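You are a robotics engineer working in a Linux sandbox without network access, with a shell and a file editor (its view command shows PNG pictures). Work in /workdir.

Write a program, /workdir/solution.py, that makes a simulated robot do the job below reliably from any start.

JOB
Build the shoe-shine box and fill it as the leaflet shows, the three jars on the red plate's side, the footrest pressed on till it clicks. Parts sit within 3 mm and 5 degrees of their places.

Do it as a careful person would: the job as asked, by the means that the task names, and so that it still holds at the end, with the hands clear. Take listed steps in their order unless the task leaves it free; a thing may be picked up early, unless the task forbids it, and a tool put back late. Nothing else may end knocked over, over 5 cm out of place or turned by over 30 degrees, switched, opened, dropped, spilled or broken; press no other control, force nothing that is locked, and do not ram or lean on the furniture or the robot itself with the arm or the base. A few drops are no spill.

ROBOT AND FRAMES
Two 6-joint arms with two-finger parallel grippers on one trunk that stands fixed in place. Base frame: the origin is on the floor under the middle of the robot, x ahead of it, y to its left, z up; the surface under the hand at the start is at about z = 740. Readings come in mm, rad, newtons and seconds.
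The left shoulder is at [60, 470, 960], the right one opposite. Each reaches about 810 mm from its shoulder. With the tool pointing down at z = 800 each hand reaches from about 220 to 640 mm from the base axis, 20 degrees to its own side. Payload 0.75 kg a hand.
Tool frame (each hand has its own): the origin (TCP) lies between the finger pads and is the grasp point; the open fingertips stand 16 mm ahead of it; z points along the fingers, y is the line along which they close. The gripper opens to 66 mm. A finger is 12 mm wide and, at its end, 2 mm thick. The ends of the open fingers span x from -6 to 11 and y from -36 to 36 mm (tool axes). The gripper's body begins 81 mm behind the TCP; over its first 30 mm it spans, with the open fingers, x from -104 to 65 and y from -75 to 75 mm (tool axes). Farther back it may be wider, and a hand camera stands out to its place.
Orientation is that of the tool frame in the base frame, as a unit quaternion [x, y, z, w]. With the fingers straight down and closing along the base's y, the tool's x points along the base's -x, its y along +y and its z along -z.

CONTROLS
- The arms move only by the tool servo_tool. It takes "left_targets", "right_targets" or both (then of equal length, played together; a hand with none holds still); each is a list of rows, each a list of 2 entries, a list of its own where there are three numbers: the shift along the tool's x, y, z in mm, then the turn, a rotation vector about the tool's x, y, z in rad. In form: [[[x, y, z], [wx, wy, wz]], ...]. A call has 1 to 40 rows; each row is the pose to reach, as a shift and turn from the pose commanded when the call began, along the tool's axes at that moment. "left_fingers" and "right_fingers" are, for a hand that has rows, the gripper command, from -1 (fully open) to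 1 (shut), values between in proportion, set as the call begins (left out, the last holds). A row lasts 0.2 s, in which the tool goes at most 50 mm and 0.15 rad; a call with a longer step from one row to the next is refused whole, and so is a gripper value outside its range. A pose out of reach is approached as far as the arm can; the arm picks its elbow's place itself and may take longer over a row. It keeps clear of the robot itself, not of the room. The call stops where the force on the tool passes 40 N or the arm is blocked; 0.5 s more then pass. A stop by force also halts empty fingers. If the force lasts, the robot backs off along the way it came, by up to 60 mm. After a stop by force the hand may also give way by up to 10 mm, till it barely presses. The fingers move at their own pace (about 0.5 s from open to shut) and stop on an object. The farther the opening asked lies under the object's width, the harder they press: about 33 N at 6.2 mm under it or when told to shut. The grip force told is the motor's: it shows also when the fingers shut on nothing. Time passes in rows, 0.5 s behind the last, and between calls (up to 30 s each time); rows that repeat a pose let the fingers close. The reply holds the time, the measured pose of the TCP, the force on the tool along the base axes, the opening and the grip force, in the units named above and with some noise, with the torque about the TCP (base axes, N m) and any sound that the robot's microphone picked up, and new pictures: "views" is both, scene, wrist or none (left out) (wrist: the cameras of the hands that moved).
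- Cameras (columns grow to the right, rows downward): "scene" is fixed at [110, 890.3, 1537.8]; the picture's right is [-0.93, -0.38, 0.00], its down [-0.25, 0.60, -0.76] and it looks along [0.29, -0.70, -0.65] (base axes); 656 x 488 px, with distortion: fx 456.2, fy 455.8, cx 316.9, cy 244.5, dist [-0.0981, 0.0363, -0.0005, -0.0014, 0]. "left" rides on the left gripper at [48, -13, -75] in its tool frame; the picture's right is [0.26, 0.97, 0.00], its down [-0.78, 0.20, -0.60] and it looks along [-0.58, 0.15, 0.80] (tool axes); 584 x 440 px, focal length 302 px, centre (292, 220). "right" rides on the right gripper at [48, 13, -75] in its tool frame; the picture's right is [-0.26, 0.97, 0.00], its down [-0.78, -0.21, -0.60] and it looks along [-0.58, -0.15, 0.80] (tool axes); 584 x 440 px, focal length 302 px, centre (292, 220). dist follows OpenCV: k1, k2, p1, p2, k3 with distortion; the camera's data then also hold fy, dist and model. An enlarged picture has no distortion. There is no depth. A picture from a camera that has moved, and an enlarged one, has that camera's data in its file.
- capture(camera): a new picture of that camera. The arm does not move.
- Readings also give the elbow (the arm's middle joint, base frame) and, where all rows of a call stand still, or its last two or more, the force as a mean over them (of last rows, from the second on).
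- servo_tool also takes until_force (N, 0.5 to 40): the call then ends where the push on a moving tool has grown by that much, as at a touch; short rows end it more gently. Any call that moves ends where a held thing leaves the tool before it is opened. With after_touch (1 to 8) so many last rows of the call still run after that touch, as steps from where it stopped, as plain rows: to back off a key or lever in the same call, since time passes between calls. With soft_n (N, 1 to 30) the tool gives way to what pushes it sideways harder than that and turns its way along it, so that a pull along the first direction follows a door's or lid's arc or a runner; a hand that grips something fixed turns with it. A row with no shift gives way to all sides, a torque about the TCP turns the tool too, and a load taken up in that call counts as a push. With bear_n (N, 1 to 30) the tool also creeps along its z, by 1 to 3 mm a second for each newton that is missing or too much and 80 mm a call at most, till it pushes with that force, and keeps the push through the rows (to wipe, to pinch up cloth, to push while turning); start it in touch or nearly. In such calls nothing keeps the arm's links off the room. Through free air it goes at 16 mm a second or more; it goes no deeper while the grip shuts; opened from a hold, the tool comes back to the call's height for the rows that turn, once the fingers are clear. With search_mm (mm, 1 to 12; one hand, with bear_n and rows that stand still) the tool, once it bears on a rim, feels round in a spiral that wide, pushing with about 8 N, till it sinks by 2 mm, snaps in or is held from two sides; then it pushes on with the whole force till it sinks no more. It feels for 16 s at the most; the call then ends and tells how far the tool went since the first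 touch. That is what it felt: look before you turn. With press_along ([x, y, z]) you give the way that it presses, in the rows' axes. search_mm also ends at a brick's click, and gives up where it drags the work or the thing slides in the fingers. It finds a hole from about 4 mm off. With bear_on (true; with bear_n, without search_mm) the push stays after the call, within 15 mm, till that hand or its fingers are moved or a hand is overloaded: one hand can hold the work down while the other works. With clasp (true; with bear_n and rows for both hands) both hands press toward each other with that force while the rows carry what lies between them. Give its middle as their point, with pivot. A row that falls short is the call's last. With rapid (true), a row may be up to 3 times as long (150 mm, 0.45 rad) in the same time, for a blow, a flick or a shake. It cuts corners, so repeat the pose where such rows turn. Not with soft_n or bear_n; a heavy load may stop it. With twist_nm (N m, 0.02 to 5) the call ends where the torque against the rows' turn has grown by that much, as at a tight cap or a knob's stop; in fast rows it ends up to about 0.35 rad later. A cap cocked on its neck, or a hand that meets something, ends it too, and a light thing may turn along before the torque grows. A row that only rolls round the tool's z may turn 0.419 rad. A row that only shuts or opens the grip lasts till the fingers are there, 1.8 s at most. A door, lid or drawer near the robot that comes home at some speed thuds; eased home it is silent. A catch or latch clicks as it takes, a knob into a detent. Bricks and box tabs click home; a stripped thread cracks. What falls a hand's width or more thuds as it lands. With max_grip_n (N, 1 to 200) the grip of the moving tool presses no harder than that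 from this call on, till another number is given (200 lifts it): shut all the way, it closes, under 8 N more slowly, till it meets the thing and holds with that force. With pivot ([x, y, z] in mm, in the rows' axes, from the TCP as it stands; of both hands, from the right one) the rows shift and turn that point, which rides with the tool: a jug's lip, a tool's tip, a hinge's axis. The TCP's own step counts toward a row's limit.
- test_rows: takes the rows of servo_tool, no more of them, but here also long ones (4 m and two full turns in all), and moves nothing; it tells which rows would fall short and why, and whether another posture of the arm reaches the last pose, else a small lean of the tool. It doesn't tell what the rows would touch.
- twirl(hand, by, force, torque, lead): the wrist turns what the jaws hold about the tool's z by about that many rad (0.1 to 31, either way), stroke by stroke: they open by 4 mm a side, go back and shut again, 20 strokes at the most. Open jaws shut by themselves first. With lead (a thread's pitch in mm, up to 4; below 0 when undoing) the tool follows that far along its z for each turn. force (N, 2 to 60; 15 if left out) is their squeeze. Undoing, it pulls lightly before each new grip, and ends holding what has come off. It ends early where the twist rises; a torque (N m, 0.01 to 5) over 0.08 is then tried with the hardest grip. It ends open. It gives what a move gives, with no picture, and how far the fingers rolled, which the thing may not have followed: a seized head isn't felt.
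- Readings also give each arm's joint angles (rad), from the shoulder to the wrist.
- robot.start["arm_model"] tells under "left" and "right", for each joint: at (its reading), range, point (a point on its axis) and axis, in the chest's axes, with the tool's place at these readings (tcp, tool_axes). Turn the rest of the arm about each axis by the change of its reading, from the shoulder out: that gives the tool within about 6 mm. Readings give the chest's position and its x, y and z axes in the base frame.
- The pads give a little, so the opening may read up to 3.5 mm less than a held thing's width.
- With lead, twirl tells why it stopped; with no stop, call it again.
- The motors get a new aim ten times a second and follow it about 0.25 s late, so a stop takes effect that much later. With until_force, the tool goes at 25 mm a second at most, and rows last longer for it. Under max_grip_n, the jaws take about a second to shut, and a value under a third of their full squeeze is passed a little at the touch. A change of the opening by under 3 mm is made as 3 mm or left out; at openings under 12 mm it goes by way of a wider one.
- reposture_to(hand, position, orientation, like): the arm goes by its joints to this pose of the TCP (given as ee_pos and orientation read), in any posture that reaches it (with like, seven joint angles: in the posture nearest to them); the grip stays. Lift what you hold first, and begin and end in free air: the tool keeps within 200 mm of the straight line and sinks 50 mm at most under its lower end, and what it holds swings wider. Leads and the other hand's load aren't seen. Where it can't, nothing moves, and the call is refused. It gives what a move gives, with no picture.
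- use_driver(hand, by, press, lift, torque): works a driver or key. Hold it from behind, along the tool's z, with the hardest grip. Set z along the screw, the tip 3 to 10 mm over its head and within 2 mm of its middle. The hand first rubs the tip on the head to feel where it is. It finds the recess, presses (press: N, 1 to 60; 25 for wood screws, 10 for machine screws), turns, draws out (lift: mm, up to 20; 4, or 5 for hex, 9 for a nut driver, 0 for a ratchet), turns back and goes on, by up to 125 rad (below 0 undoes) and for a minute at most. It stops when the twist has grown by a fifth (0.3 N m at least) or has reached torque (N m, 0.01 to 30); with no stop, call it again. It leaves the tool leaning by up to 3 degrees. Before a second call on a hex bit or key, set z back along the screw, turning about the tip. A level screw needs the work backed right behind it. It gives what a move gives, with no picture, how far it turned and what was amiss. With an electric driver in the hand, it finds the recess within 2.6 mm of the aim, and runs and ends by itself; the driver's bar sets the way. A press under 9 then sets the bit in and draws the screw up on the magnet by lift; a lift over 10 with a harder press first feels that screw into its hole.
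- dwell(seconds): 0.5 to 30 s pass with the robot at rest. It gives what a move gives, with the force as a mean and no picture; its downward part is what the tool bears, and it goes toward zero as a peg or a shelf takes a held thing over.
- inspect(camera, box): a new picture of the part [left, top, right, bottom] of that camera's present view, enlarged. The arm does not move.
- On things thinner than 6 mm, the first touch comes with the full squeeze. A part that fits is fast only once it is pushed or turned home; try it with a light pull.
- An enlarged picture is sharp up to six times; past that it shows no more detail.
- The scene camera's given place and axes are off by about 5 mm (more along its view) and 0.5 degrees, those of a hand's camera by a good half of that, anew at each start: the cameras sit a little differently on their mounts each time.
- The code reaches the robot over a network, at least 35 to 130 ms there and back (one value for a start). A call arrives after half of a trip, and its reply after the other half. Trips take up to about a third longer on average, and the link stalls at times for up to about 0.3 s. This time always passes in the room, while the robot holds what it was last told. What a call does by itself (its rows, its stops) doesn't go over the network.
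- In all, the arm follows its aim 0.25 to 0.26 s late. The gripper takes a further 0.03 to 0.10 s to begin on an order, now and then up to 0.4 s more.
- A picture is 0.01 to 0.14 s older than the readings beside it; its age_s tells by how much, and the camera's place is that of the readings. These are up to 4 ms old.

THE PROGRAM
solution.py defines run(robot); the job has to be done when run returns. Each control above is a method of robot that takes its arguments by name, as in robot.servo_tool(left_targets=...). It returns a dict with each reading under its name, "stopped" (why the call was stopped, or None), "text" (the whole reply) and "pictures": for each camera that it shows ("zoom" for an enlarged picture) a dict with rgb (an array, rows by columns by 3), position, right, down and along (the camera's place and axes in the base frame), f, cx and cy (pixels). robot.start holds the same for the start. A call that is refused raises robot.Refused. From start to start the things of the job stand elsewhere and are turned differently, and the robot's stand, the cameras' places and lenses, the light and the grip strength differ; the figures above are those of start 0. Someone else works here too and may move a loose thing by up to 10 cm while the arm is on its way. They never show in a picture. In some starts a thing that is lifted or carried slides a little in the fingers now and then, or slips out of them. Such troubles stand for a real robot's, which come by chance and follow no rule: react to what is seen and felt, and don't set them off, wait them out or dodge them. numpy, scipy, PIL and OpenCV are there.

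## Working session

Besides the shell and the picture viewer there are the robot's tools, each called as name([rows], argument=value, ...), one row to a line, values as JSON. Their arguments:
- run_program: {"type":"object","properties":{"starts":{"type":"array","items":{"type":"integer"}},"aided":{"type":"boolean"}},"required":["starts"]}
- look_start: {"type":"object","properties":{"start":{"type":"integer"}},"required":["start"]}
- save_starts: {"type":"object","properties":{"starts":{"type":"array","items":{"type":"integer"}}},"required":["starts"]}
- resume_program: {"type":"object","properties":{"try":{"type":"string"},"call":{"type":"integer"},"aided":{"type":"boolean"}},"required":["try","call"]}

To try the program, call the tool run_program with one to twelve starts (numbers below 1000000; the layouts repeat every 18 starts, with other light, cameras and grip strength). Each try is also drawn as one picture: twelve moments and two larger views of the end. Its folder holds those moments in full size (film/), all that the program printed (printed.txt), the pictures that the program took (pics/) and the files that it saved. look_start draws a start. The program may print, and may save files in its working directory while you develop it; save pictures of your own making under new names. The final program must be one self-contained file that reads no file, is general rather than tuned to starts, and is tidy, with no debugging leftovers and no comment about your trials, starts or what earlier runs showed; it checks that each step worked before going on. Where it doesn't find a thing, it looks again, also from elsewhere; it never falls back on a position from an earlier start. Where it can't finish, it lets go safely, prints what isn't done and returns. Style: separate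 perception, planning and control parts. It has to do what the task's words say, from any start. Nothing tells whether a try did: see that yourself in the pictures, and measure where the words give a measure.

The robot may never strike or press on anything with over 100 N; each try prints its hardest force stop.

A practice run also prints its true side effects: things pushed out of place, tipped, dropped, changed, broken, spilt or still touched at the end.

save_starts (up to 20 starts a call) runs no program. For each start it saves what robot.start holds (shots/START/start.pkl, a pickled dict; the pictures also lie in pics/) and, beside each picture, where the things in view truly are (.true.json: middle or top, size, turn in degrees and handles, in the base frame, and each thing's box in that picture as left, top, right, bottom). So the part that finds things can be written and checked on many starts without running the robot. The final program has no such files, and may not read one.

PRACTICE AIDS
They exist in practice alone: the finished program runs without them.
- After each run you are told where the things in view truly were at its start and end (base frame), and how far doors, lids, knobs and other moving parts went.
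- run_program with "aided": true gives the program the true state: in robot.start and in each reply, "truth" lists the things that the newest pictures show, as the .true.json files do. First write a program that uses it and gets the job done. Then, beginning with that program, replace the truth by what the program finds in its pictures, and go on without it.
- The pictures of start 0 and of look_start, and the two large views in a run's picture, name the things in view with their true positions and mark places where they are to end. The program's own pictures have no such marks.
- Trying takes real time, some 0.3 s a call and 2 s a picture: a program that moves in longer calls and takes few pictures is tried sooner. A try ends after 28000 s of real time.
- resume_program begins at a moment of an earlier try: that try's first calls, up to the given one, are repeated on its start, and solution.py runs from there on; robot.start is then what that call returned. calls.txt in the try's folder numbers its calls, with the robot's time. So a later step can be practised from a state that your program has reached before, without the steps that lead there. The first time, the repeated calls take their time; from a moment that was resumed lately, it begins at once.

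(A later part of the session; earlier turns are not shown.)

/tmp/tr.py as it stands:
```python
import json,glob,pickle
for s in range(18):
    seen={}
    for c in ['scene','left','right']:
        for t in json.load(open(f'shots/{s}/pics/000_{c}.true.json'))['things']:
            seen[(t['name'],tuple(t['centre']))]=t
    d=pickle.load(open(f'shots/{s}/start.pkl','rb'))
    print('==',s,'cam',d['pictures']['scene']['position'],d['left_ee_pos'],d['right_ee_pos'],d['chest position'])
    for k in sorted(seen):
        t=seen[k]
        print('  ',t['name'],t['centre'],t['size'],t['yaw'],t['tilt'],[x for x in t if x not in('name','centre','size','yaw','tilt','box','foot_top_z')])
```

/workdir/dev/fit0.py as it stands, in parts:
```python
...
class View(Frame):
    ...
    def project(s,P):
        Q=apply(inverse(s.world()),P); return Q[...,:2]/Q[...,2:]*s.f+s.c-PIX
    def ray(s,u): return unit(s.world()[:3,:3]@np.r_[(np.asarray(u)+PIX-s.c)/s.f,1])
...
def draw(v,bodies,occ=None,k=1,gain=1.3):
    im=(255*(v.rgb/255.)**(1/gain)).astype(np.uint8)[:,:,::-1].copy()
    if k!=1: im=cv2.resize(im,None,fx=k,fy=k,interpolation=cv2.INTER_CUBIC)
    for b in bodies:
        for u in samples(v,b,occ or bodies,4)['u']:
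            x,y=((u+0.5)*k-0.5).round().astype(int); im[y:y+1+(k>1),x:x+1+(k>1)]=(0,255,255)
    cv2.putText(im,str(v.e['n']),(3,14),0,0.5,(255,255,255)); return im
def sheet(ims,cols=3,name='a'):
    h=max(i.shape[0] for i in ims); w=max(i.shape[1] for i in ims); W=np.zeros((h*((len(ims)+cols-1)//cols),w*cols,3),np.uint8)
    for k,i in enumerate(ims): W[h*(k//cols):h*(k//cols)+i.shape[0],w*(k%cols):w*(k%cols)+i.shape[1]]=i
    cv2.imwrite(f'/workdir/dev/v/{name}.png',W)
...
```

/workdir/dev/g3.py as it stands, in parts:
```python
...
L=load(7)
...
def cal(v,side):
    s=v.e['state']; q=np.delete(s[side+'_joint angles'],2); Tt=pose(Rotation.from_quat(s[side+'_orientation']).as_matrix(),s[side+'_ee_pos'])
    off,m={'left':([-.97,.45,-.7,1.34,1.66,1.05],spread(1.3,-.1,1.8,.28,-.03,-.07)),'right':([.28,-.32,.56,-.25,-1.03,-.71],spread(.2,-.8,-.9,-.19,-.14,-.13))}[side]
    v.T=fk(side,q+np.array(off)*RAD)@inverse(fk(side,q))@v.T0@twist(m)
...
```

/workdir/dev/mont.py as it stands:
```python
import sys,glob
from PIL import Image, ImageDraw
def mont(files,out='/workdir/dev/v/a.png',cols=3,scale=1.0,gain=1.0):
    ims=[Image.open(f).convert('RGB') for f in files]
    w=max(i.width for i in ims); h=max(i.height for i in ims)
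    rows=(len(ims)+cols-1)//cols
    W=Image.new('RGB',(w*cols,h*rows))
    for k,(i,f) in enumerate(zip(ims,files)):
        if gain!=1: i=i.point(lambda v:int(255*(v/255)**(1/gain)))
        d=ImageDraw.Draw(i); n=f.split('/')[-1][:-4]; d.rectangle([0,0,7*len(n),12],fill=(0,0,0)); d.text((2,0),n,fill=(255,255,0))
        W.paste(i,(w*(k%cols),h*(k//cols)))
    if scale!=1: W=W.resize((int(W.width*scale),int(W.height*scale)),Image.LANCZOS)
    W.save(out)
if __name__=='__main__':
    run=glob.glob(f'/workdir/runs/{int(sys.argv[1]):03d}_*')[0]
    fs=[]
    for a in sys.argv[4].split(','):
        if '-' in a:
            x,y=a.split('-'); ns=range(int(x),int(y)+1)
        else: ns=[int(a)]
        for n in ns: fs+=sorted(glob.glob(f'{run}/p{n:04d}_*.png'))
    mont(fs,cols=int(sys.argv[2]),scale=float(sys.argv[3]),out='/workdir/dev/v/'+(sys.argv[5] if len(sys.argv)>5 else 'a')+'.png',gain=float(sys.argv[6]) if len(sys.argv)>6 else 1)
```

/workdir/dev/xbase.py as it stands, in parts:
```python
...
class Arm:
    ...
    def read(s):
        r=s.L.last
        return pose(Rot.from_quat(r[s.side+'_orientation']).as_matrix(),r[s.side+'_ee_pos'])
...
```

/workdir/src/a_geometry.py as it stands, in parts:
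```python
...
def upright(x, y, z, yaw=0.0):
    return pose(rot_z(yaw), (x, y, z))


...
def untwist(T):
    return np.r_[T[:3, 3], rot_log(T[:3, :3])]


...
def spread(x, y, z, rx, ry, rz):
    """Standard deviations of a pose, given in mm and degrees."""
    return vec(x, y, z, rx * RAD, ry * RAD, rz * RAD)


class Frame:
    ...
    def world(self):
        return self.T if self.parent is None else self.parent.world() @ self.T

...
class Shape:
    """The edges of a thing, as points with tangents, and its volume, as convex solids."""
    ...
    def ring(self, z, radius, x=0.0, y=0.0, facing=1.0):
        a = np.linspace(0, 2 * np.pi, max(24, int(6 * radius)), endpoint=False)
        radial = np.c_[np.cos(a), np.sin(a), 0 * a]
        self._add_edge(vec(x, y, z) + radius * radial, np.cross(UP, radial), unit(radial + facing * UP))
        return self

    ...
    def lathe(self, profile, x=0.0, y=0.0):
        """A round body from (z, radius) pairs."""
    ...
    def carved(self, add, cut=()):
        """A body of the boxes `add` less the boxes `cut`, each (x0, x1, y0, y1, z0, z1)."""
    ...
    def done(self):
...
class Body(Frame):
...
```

View /workdir/dev/v/a.png

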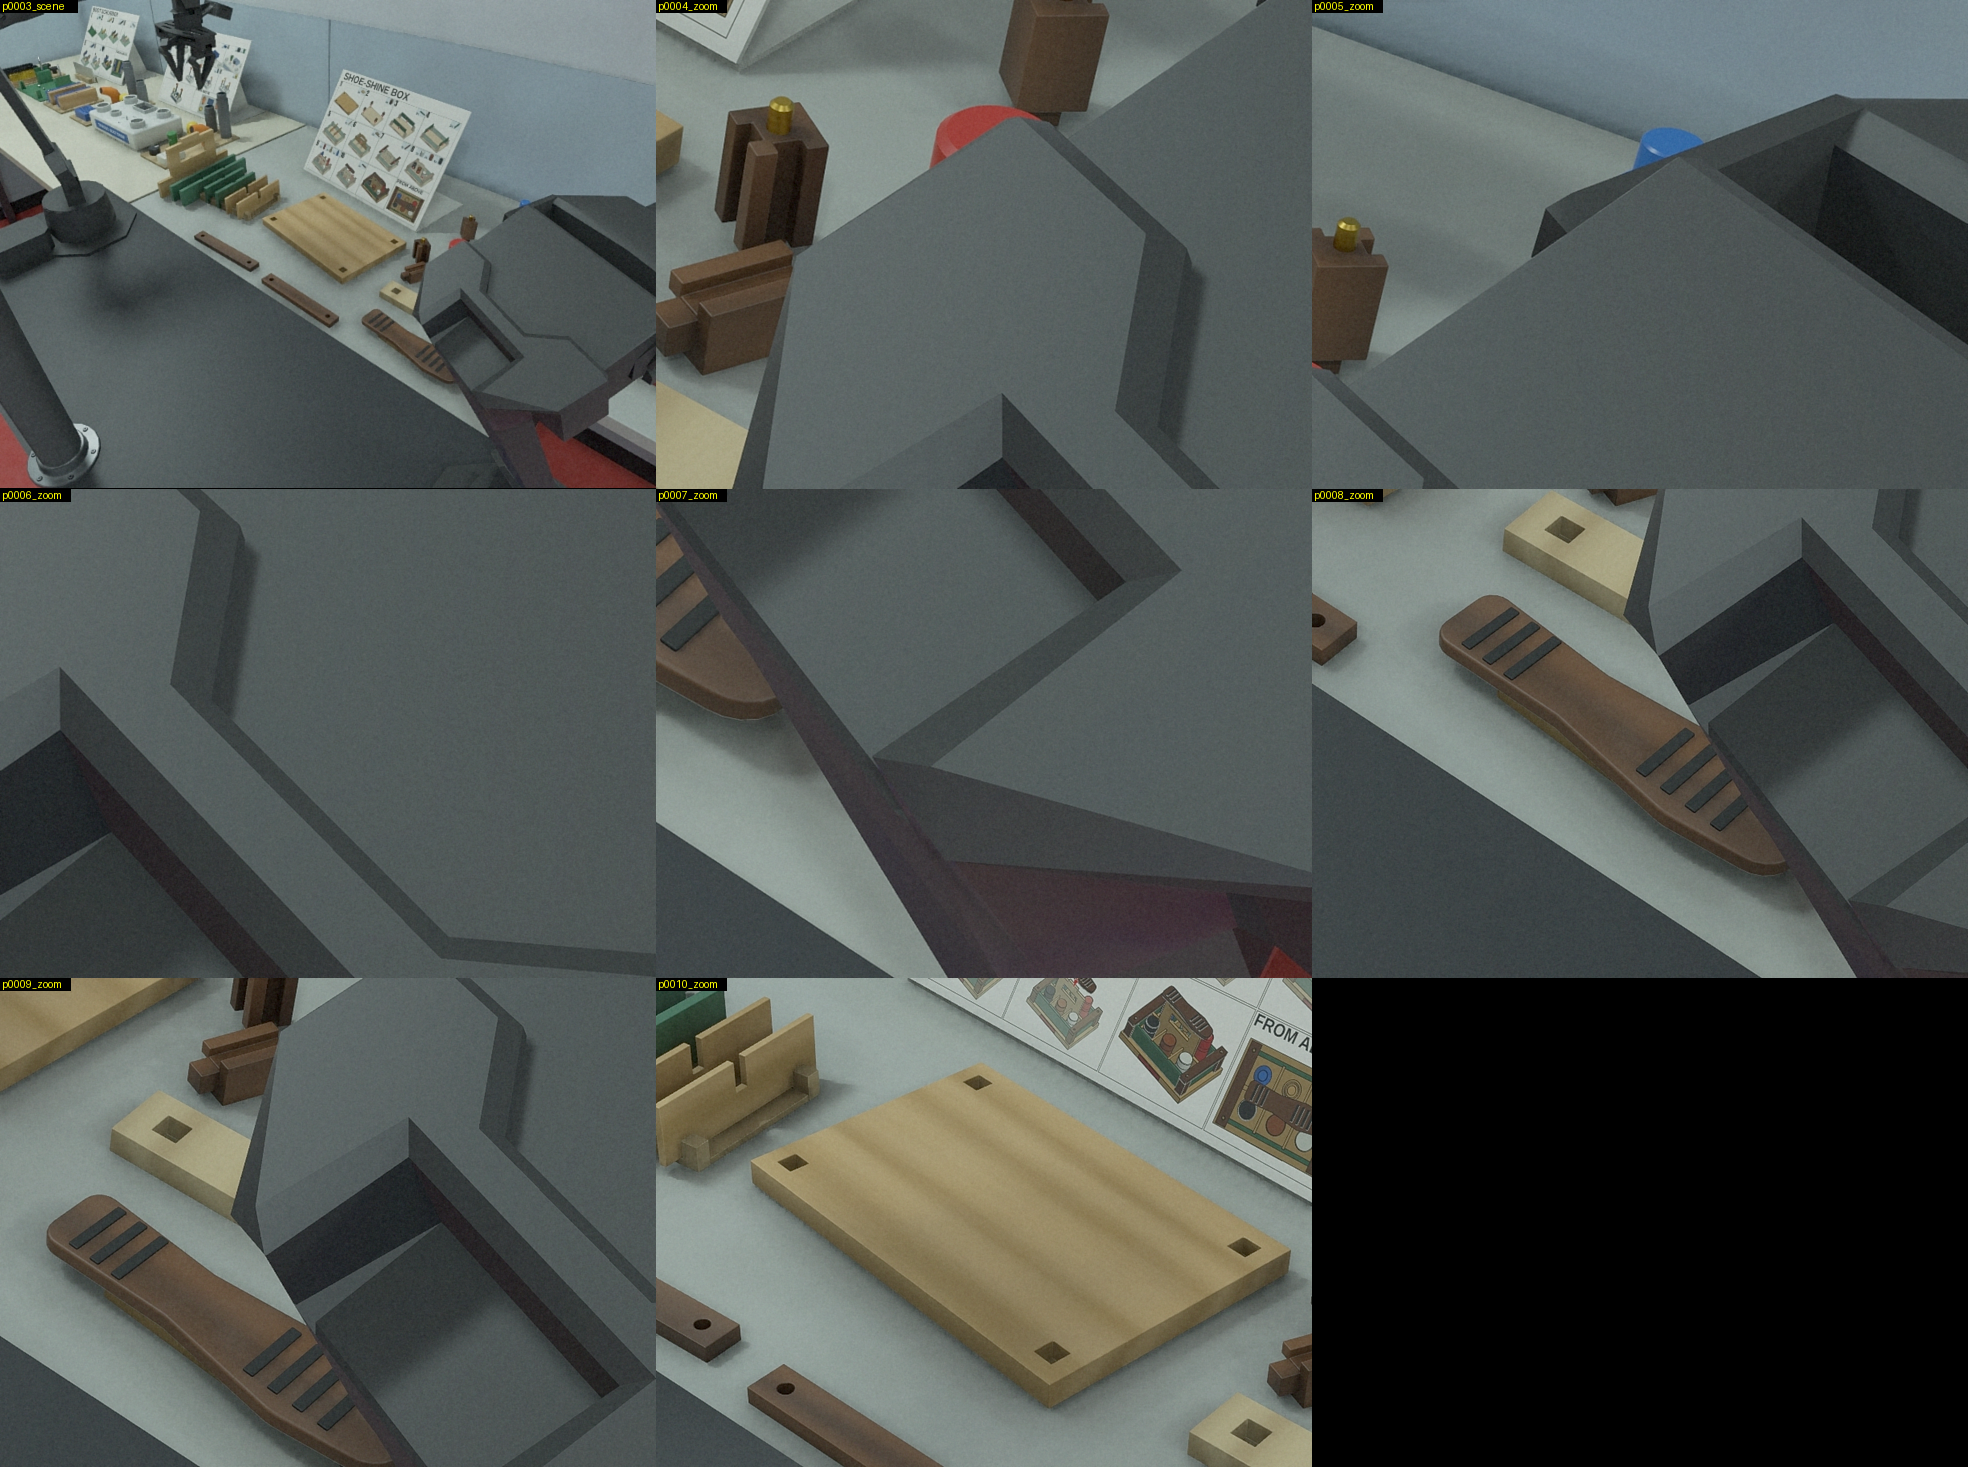

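View /workdir/dev/v/b.png

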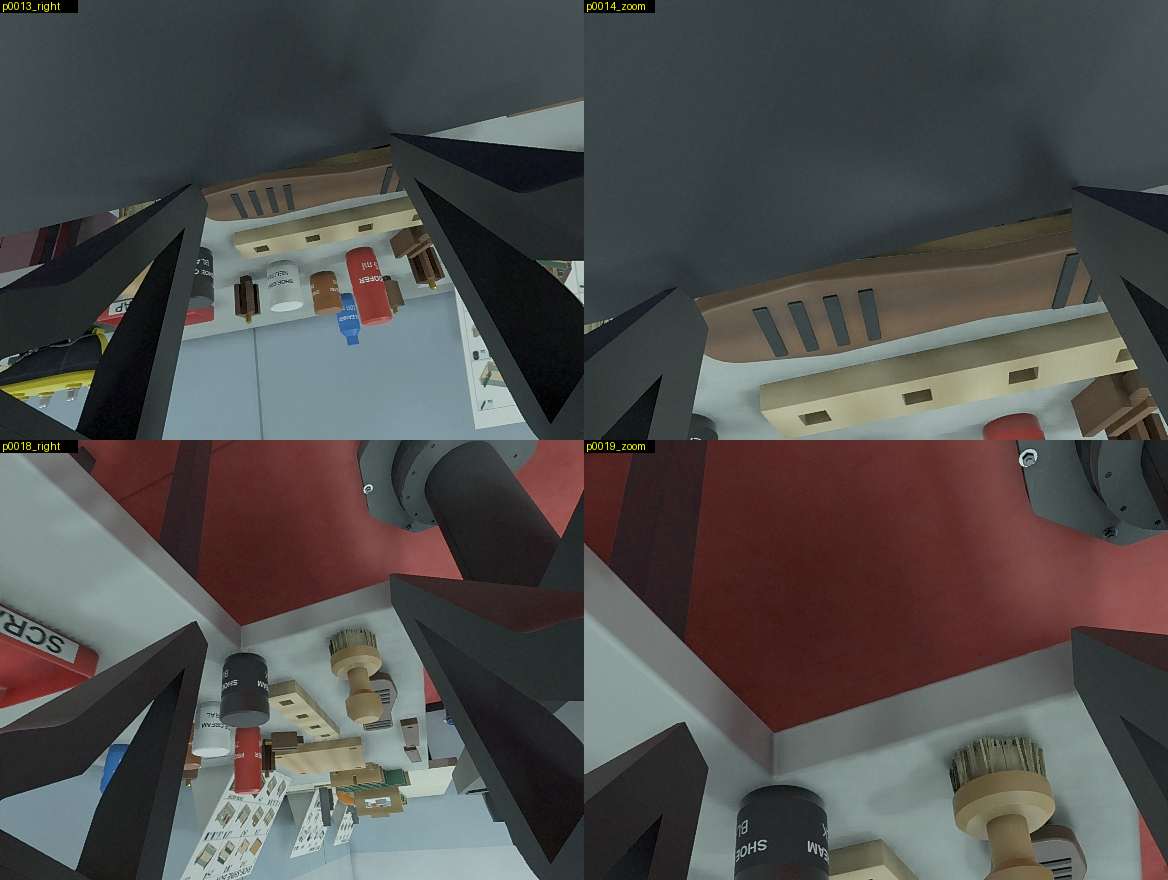

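View /workdir/dev/v/c.png

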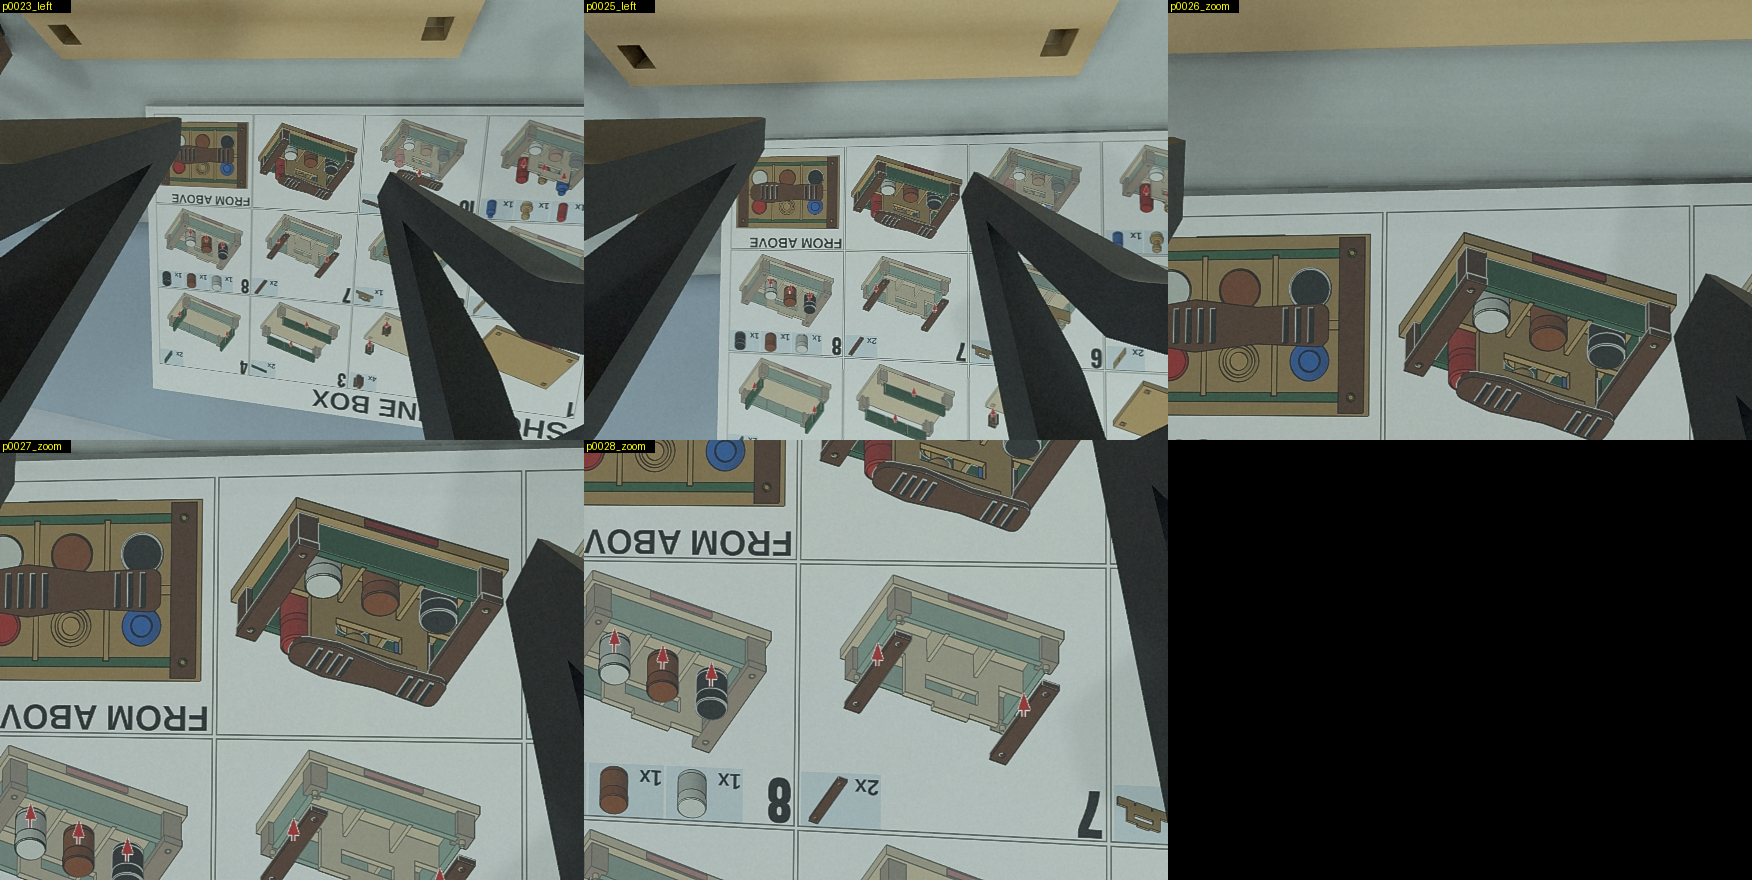

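```bash
cd /workdir && cat dev/g3.py && cat dev/c3.py && python dev/mont.py 7 3 1 44,47,50,53,56,59 a 1.3 && python dev/mont.py 7 3 1 3,5,7,9,64 b 1.5
```

```text
exec(open('/workdir/dev/fit0.py').read())
L=load(7)
D=dict(ll=116.5,sl=69.5,dl=76.5,lg0=35,lg1=42,gd=1,sg=5.5,ds=5.5,dz=23,hl=123.5,hw=80,hz=125,tw=30,wx=42,w0=80,w1=103,hs0=35,hs1=42,hsz=23,hh=46,dt=3,t=5,h=46,tt=5)
def shapes(d):
    t,h=d['t'],d['h']
    lo=Shape().carved([(-d['ll'],d['ll'],-t,t,0,h)],[(d['lg0'],d['lg1'],d['gd'],t,0,h),(-d['lg1'],-d['lg0'],d['gd'],t,0,h)]).done()
    sh=Shape().carved([(-d['sl'],d['sl'],-t,t,0,h)],[(-d['sg'],d['sg'],d['gd'],t,0,h)]).done()
    di=Shape().carved([(-d['dl'],d['dl'],-d['dt'],d['dt'],0,h)],[(-d['ds'],d['ds'],-9,9,d['dz'],50)]).done()
    ha=Shape().carved([(-d['hl'],d['hl'],-t,t,0,d['hh']),(-d['hw'],d['hw'],-t,t,0,d['hz']),(-d['tw'],d['tw'],-t,t,0,135)],[(-d['wx'],d['wx'],-9,9,d['w0'],d['w1']),(d['hs0'],d['hs1'],-9,9,0,d['hsz']),(-d['hs1'],-d['hs0'],-9,9,0,d['hsz'])]).done()
    return [di,di,sh,sh,lo,lo,ha]
def build(d):
    for b,s in zip(Bs,shapes({**D,**d})): b.shape=s
R=Frame(upright(452,407,746,2.9*RAD))
Bs=[Body(s,shift(0,40*(i-3),0),R) for i,s in enumerate(shapes(D))]
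rack=Body(Shape().carved([(-60,60,-135,135,-6,0)]+[(s*50-6,s*50+6,40*(i-3)+6,40*(i-2)-6,0,14) for s in(-1,1) for i in range(6)]).done(),None,R)
exec(open('/workdir/dev/xbase.py').read().split('class Log')[0].replace('def pose','def pose_')+open('/workdir/dev/xbase.py').read().split("SH={",1)[1].join(['SH={','']))
def cal(v,side):
    s=v.e['state']; q=np.delete(s[side+'_joint angles'],2); Tt=pose(Rotation.from_quat(s[side+'_orientation']).as_matrix(),s[side+'_ee_pos'])
    off,m={'left':([-.97,.45,-.7,1.34,1.66,1.05],spread(1.3,-.1,1.8,.28,-.03,-.07)),'right':([.28,-.32,.56,-.25,-1.03,-.71],spread(.2,-.8,-.9,-.19,-.14,-.13))}[side]
    v.T=fk(side,q+np.array(off)*RAD)@inverse(fk(side,q))@v.T0@twist(m)
if __name__=='__main__':
  V=[]
  for n in (14,17,20,23,26,29,32,37,40):
    v=View(L[n]); w=View(L[n-1]); cal(v,'left'); cal(w,'left')
    print(n,fit([w],Bs,{w:spread(4,4,4,.7,.7,.7)},occ=Bs+[rack],Rs=(8,6,4,3,2),mask=notfinger)[:2]); v.T=w.T.copy(); V.append(v)
  d={k:D[k] for k in D if k not in('ll',)}
  fr={v:spread(3,3,3,.5,.5,.5) for v in V}; fr.update({b:spread(1,.5,.01,1,.01,.3) for b in Bs})
  fit(V,Bs,fr,occ=Bs+[rack],Rs=(5,5,5,4,3,3,2,2),dims=d,build=build,mask=notfinger,verbose=True)
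  for b in Bs: print(untwist(b.T))
  sheet([draw(v,Bs+[rack]) for v in V],3,'b')
exec(open('/workdir/dev/xbase.py').read())
exec(open('/workdir/dev/fit0.py').read())
from scipy.optimize import least_squares
out=pickle.load(open('/workdir/dev/cal6.pkl','rb'))
def grav(side,q):
    T,P,A=fk(side,q,True); e,w=P[2],P[3]; m=[(0.8,(P[0]+e)/2,2),(0.8,(e+w)/2,4),(0.8,w+T[:3,2]*90,6)]
    return np.array([sum(A[j]@np.cross(c-P[j],[0,0,-9.81*mm])/1000 for mm,c,k in m if j<k) for j in range(6)])
for side in('left','right'):
  D=[o for o in out if o[1]==side and o[6]>0.88 and not 37<o[0]<132]
  for name,use in [('mount',[1,0,0,0]),('mount+off',[1,1,0,0]),('+sag',[1,1,1,0]),('+base',[1,1,1,1]),('off+base',[1,1,0,1])]:
    def res(x,prior=True):
        r=[]
        for n,_,C0,C,Tt,q,*_ in D:
            g=grav(side,q); M=inverse(Tt)@C0
            Tp=twist(x[18:24]*[1,1,1,0,0,0])@shift(*SH[side])@twist(x[18:24]*[0,0,0,1,1,1])@shift(*-SH[side])@fk(side,q+x[6:12]+x[12:18]*g)@inverse(fk(side,q))@Tt
            e=untwist(inverse(Tp@M@twist(x[:6]))@C); r.append(e/spread(.4,.4,.4,.08,.08,.08))
        s=np.r_[spread(3,3,3,.3,.3,.3)*use[0],np.full(6,.05)*use[1],np.full(6,.01)*use[2],spread(5,5,5,1,1,1)*use[3]]+1e-7
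        return np.r_[np.concatenate(r),x/s] if prior else np.array(r)*[.4,.4,.4,.08,.08,.08]
    x=least_squares(res,np.zeros(24),x_scale='jac').x; r=res(x,False)
    print(side,name,'rms',r.std(0).round(2),'mount',x[:3].round(1),(x[3:6]/RAD).round(2),'off',(x[6:12]/RAD).round(2),'sag',(x[12:18]/RAD).round(2),'base',x[18:21].round(1),(x[21:]/RAD).round(2))
```

View /workdir/dev/v/a.png

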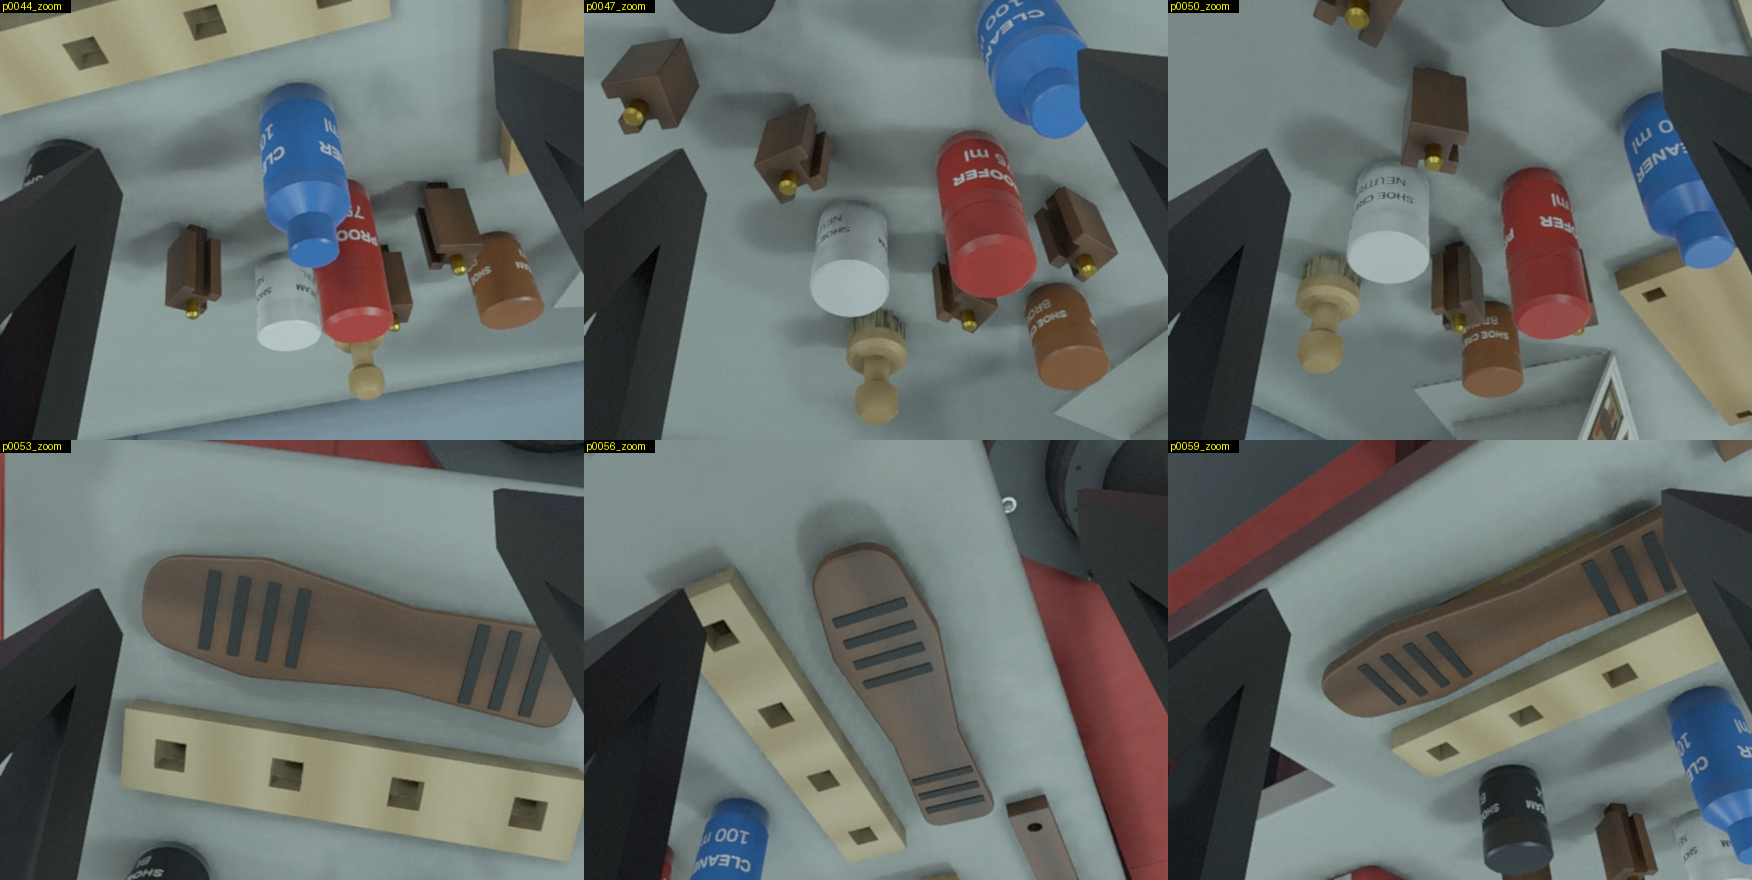

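View /workdir/dev/v/b.png

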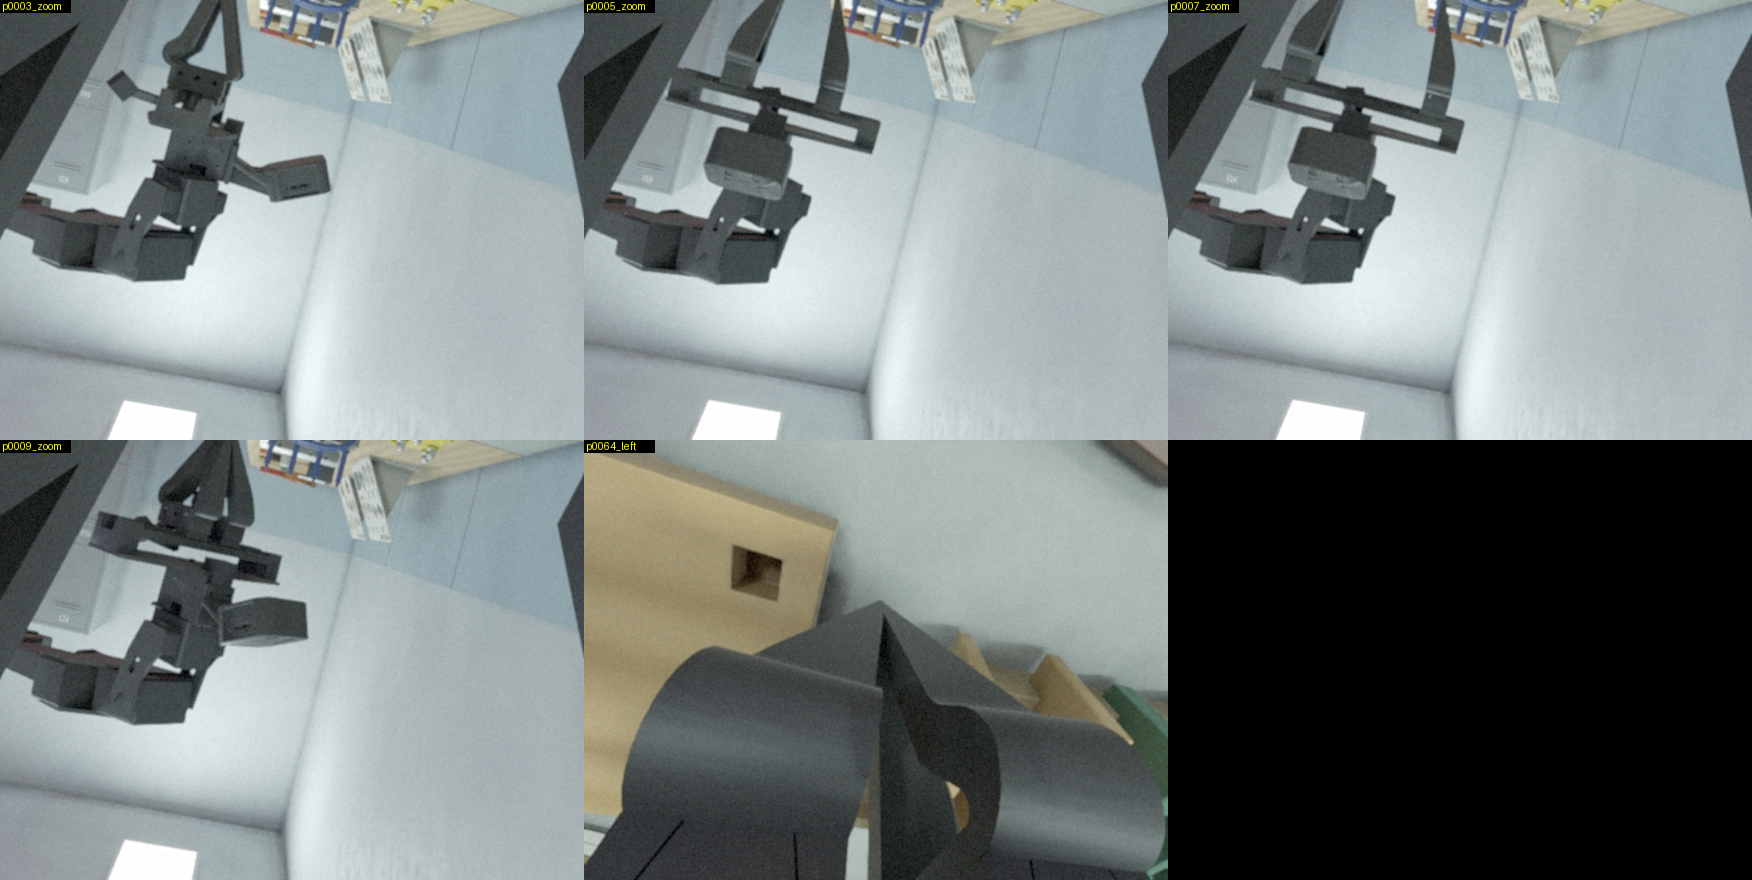

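```bash
cd /workdir && cat > dev/g4.py <<'E'
__name__='x'
exec(open('/workdir/dev/g3.py').read())
def tri(obs):
    A=np.zeros((3,3));b=np.zeros(3)
    for v,u in obs:
        r=v.ray(u);o=v.world()[:3,3];M=np.eye(3)-np.outer(r,r);A+=M;b+=M@o
    p=np.linalg.solve(A,b); return p,[ (v.project(p)-u).round(1).tolist() for v,u in obs]
V={n:View(L[n]) for n in (44,47,50,53,56,59,43,46,49,52,55,58)}
for v in V.values(): cal(v,'right')
E
cat > /tmp/t.py <<'E'
exec(open('/workdir/dev/g4.py').read())
for nm,o in dict(can={44:(357,321),47:(409,263),50:(387,314)},bottle={44:(314,249),50:(541,250)},brush={44:(366,382),47:(293,402),50:(151,351)},white={44:(288,335),47:(266,287),50:(220,257)},brown={44:(512,310),47:(489,367),50:(325,380)},
  h1={53:(170,316),56:(137,195),59:(274,311)},h2={53:(286,335),56:(192,274),59:(358,276)},h3={53:(405,354),56:(239,340),59:(452,235)},
  t1={53:(216,131),56:(323,159),59:(194,226)},t1b={53:(204,209),56:(250,184),59:(232,263)},t4={53:(305,149),56:(348,226),59:(267,194)},t4b={53:(290,227),56:(281,246),59:(300,235)},
  ).items():
    print(nm,*tri([(V[n],u) for n,u in o.items()]))
E
python /tmp/t.py; python /tmp/tr.py 2>/dev/null | tail -20
```

```text
can [ 560.246 -174.633  837.416] [[0.2, 1.0], [0.8, -1.2], [-0.8, -0.4]]
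bottle [ 474.436 -183.203  839.904] [[0.2, 0.3], [0.1, -0.3]]
brush [ 725.898 -186.401  808.256] [[0.9, 0.4], [-1.3, -0.3], [0.6, -0.4]]
white [ 632.097 -230.343  800.826] [[1.0, 0.4], [-1.3, -0.2], [0.7, -0.5]]
brown [662.521 -67.653 798.785] [[0.7, 1.1], [0.1, -1.4], [-0.5, -0.2]]
h1 [ 395.444 -329.634  756.764] [[-0.3, -2.4], [-1.6, 0.9], [0.8, -0.1]]
h2 [ 396.282 -269.931  756.443] [[-0.7, -1.1], [-0.8, 1.0], [0.3, -0.6]]
h3 [ 396.236 -209.901  756.378] [[-0.3, -0.6], [-0.3, 0.4], [0.2, -0.2]]
t1 [ 298.791 -314.331  762.113] [[-1.2, -1.6], [-2.1, 2.3], [-0.5, -1.6]]
t1b [ 335.86  -316.482  762.787] [[-1.4, -1.9], [-0.2, -0.1], [2.0, 0.1]]
t4 [ 301.726 -271.773  762.483] [[0.9, -0.0], [-1.7, 1.7], [-2.4, -1.2]]
t4b [ 338.368 -274.302  762.997] [[-0.0, -1.3], [-0.7, 0.1], [0.5, 0.2]]
   short green panel [459.0, 404.0, 769.0] [139.0, 10.0, 46.0] 0.0 0 []
   slotted divider [459.0, 284.0, 769.0] [153.0, 6.0, 46.0] 0.0 0 []
   slotted divider [459.0, 324.0, 769.0] [153.0, 6.0, 46.0] 0.0 0 []
== 17 cam [ 319.   890.9 1442.4] [279.5, 78.3, 1067.1] [408.3, -309.3, 996.3] [0.1, -0.3, 960.1]
   black cream jar [475.0, -326.0, 771.0] [47.0, 47.0, 62.0] -27.0 0 []
   box floor [455.0, 80.0, 750.0] [290.0, 197.0, 20.0] -90.0 0 []
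   brown cream jar [662.0, -69.0, 771.0] [47.0, 47.0, 62.0] 178.0 0 []
   brown rail [287.0, -29.0, 746.0] [28.0, 190.0, 12.0] 0.0 0 []
   brown rail [289.0, 232.0, 746.0] [28.0, 190.0, 12.0] -8.0 0 []
   corner post [546.0, -356.0, 775.0] [28.0, 28.0, 70.0] -65.0 0 []
   corner post [565.0, -280.0, 775.0] [28.0, 28.0, 70.0] 42.0 0 []
   corner post [574.0, -108.0, 775.0] [28.0, 28.0, 70.0] -107.0 0 []
   corner post [635.0, -155.0, 775.0] [28.0, 28.0, 70.0] -103.0 0 []
   handle board [446.0, 527.0, 813.0] [247.0, 10.0, 135.0] 3.0 0 []
   long green panel [448.0, 487.0, 769.0] [233.0, 10.0, 46.0] 3.0 0 []
   long green panel [450.0, 447.0, 769.0] [233.0, 10.0, 46.0] 3.0 0 []
   short green panel [452.0, 407.0, 769.0] [139.0, 10.0, 46.0] 3.0 0 []
   short green panel [454.0, 367.0, 769.0] [139.0, 10.0, 46.0] 3.0 0 []
   slotted divider [456.0, 327.0, 769.0] [153.0, 6.0, 46.0] 3.0 0 []
   slotted divider [458.0, 287.0, 769.0] [153.0, 6.0, 46.0] 3.0 0 []
```

```bash
cd /workdir && cat > dev/g5.py <<'E'
exec(open('/workdir/dev/g4.py').read())
def post_shape():
    s=Shape().carved([(-14,14,-14,14,0,46),(-6.85,6.85,-6.85,6.85,-12,0)],[(8,14,-5.6,5.6,0,46),(-5.6,5.6,8,14,0,46)])
    return s.lathe([(46,4.5),(56.5,4.5),(58,3)]).ring(58,3).done()
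D2=dict(jr=23.5,jh=62,jt=22,cr=22.5,ch=99,ct=21,br=22.5,b1=66,b2=80,bc=13,bh=101,bt=12,ur=22,u1=18,u2=30,un=9,u3=52,uk=14,u4=58,u5=74,u6=80,ut=9,ub=20)
def sh2(d):
    jar=Shape().lathe([(0,d['jr']),(d['jh']-1.5,d['jr']),(d['jh'],d['jt'])]).ring(d['jh'],d['jt']).ring(1,d['jr'],facing=-1).done()
    can=Shape().lathe([(0,d['cr']),(d['ch']-1.5,d['cr']),(d['ch'],d['ct'])]).ring(d['ch'],d['ct']).ring(1,d['cr'],facing=-1).done()
    bot=Shape().lathe([(0,d['br']),(d['b1'],d['br']),(d['b2'],d['bc']),(d['bh']-1,d['bc']),(d['bh'],d['bt'])]).ring(d['bh'],d['bt']).ring(d['b1'],d['br']).ring(1,d['br'],facing=-1).done()
    bru=Shape().lathe([(0,d['ub']),(d['u1'],d['ub']),(d['u1'],d['ur']),(d['u2'],d['ur']),(d['u2'],d['un']),(d['u3'],d['un']),(d['u4'],d['uk']),(d['u5'],d['uk']),(d['u6'],d['ut'])]).ring(d['u2'],d['ur']).ring(d['u1'],d['ur'],facing=-1).done()
    return [jar,jar,jar,can,bot,bru]
It=[Body(s,upright(x,y,740)) for s,(x,y) in zip(sh2(D2),[(475,-326),(662,-69),(632,-231),(560,-175),(474,-183),(726,-186)])]
Po=[Body(post_shape(),upright(x,y,752,a*RAD)) for x,y,a in [(546,-356,-65),(565,-280,42),(574,-108,-107),(635,-155,-103)]]
def b2(d):
    for b,s in zip(It,sh2({**D2,**d})): b.shape=s
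vs=[V[n] for n in (44,47,50)]
fr={v:spread(3,3,3,.3,.3,.3) for v in vs}; fr.update({b:spread(.5,.5,.01,.01,.01,1) for b in Po+It[:2]})
fit(vs,Po+It[:2],fr,occ=Po+It,Rs=(6,5,4,3,2),mask=notfinger,verbose=True)
fr.update({b:spread(3,3,.01,.01,.01,.01) for b in It[2:]})
d=dict(D2)
fit(vs,Po+It,fr,Rs=(6,5,5,4,4,3,3,2,2),dims=d,build=b2,mask=notfinger,verbose=True)
sheet([draw(v,Po+It,k=2) for v in vs],2,'a')
for b in It: print(untwist(b.T))
E
python dev/g5.py
```

```text
6 1203 0.81 0.42
5 1194 0.83 0.41
4 1189 0.85 0.41
3 1188 0.86 0.41
2 1188 0.87 0.42
6 2189 0.81 0.39
5 2222 0.83 0.39
5 2230 0.86 0.39
4 2230 0.87 0.39
4 2230 0.87 0.4
3 2229 0.87 0.39
3 2231 0.87 0.4
2 2229 0.88 0.39
2 2231 0.88 0.39
{'jr': (22.97, 0.08), 'jh': (60.57, 0.14), 'jt': (23.73, 0.07), 'cr': (21.63, 0.07), 'ch': (98.77, 0.17), 'ct': (21.21, 0.09), 'br': (21.85, 0.07), 'b1': (65.45, 0.34), 'b2': (79.77, 1.55), 'bc': (12.22, 0.14), 'bh': (102.22, 0.25), 'bt': (12.06, 0.08), 'ur': (22.52, 0.12), 'u1': (19.05, 0.42), 'u2': (29.18, 0.34), 'un': (8.98, 0.17), 'u3': (53.59, 0.84), 'uk': (14.87, 0.18), 'u4': (60.61, 0.89), 'u5': (72.36, 0.94), 'u6': (80.19, 2.4), 'ut': (9.24, 1.91), 'ub': (20.58, 0.38)}
[ 474.315 -326.82   740.       0.      -0.       0.   ]
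[662.759 -67.711 740.     -0.     -0.      0.   ]
[ 633.463 -230.758  740.001    0.      -0.      -0.   ]
[ 561.997 -174.407  740.       0.       0.      -0.   ]
[ 474.013 -183.636  740.       0.       0.       0.   ]
[ 726.88  -186.829  740.      -0.       0.      -0.   ]
```

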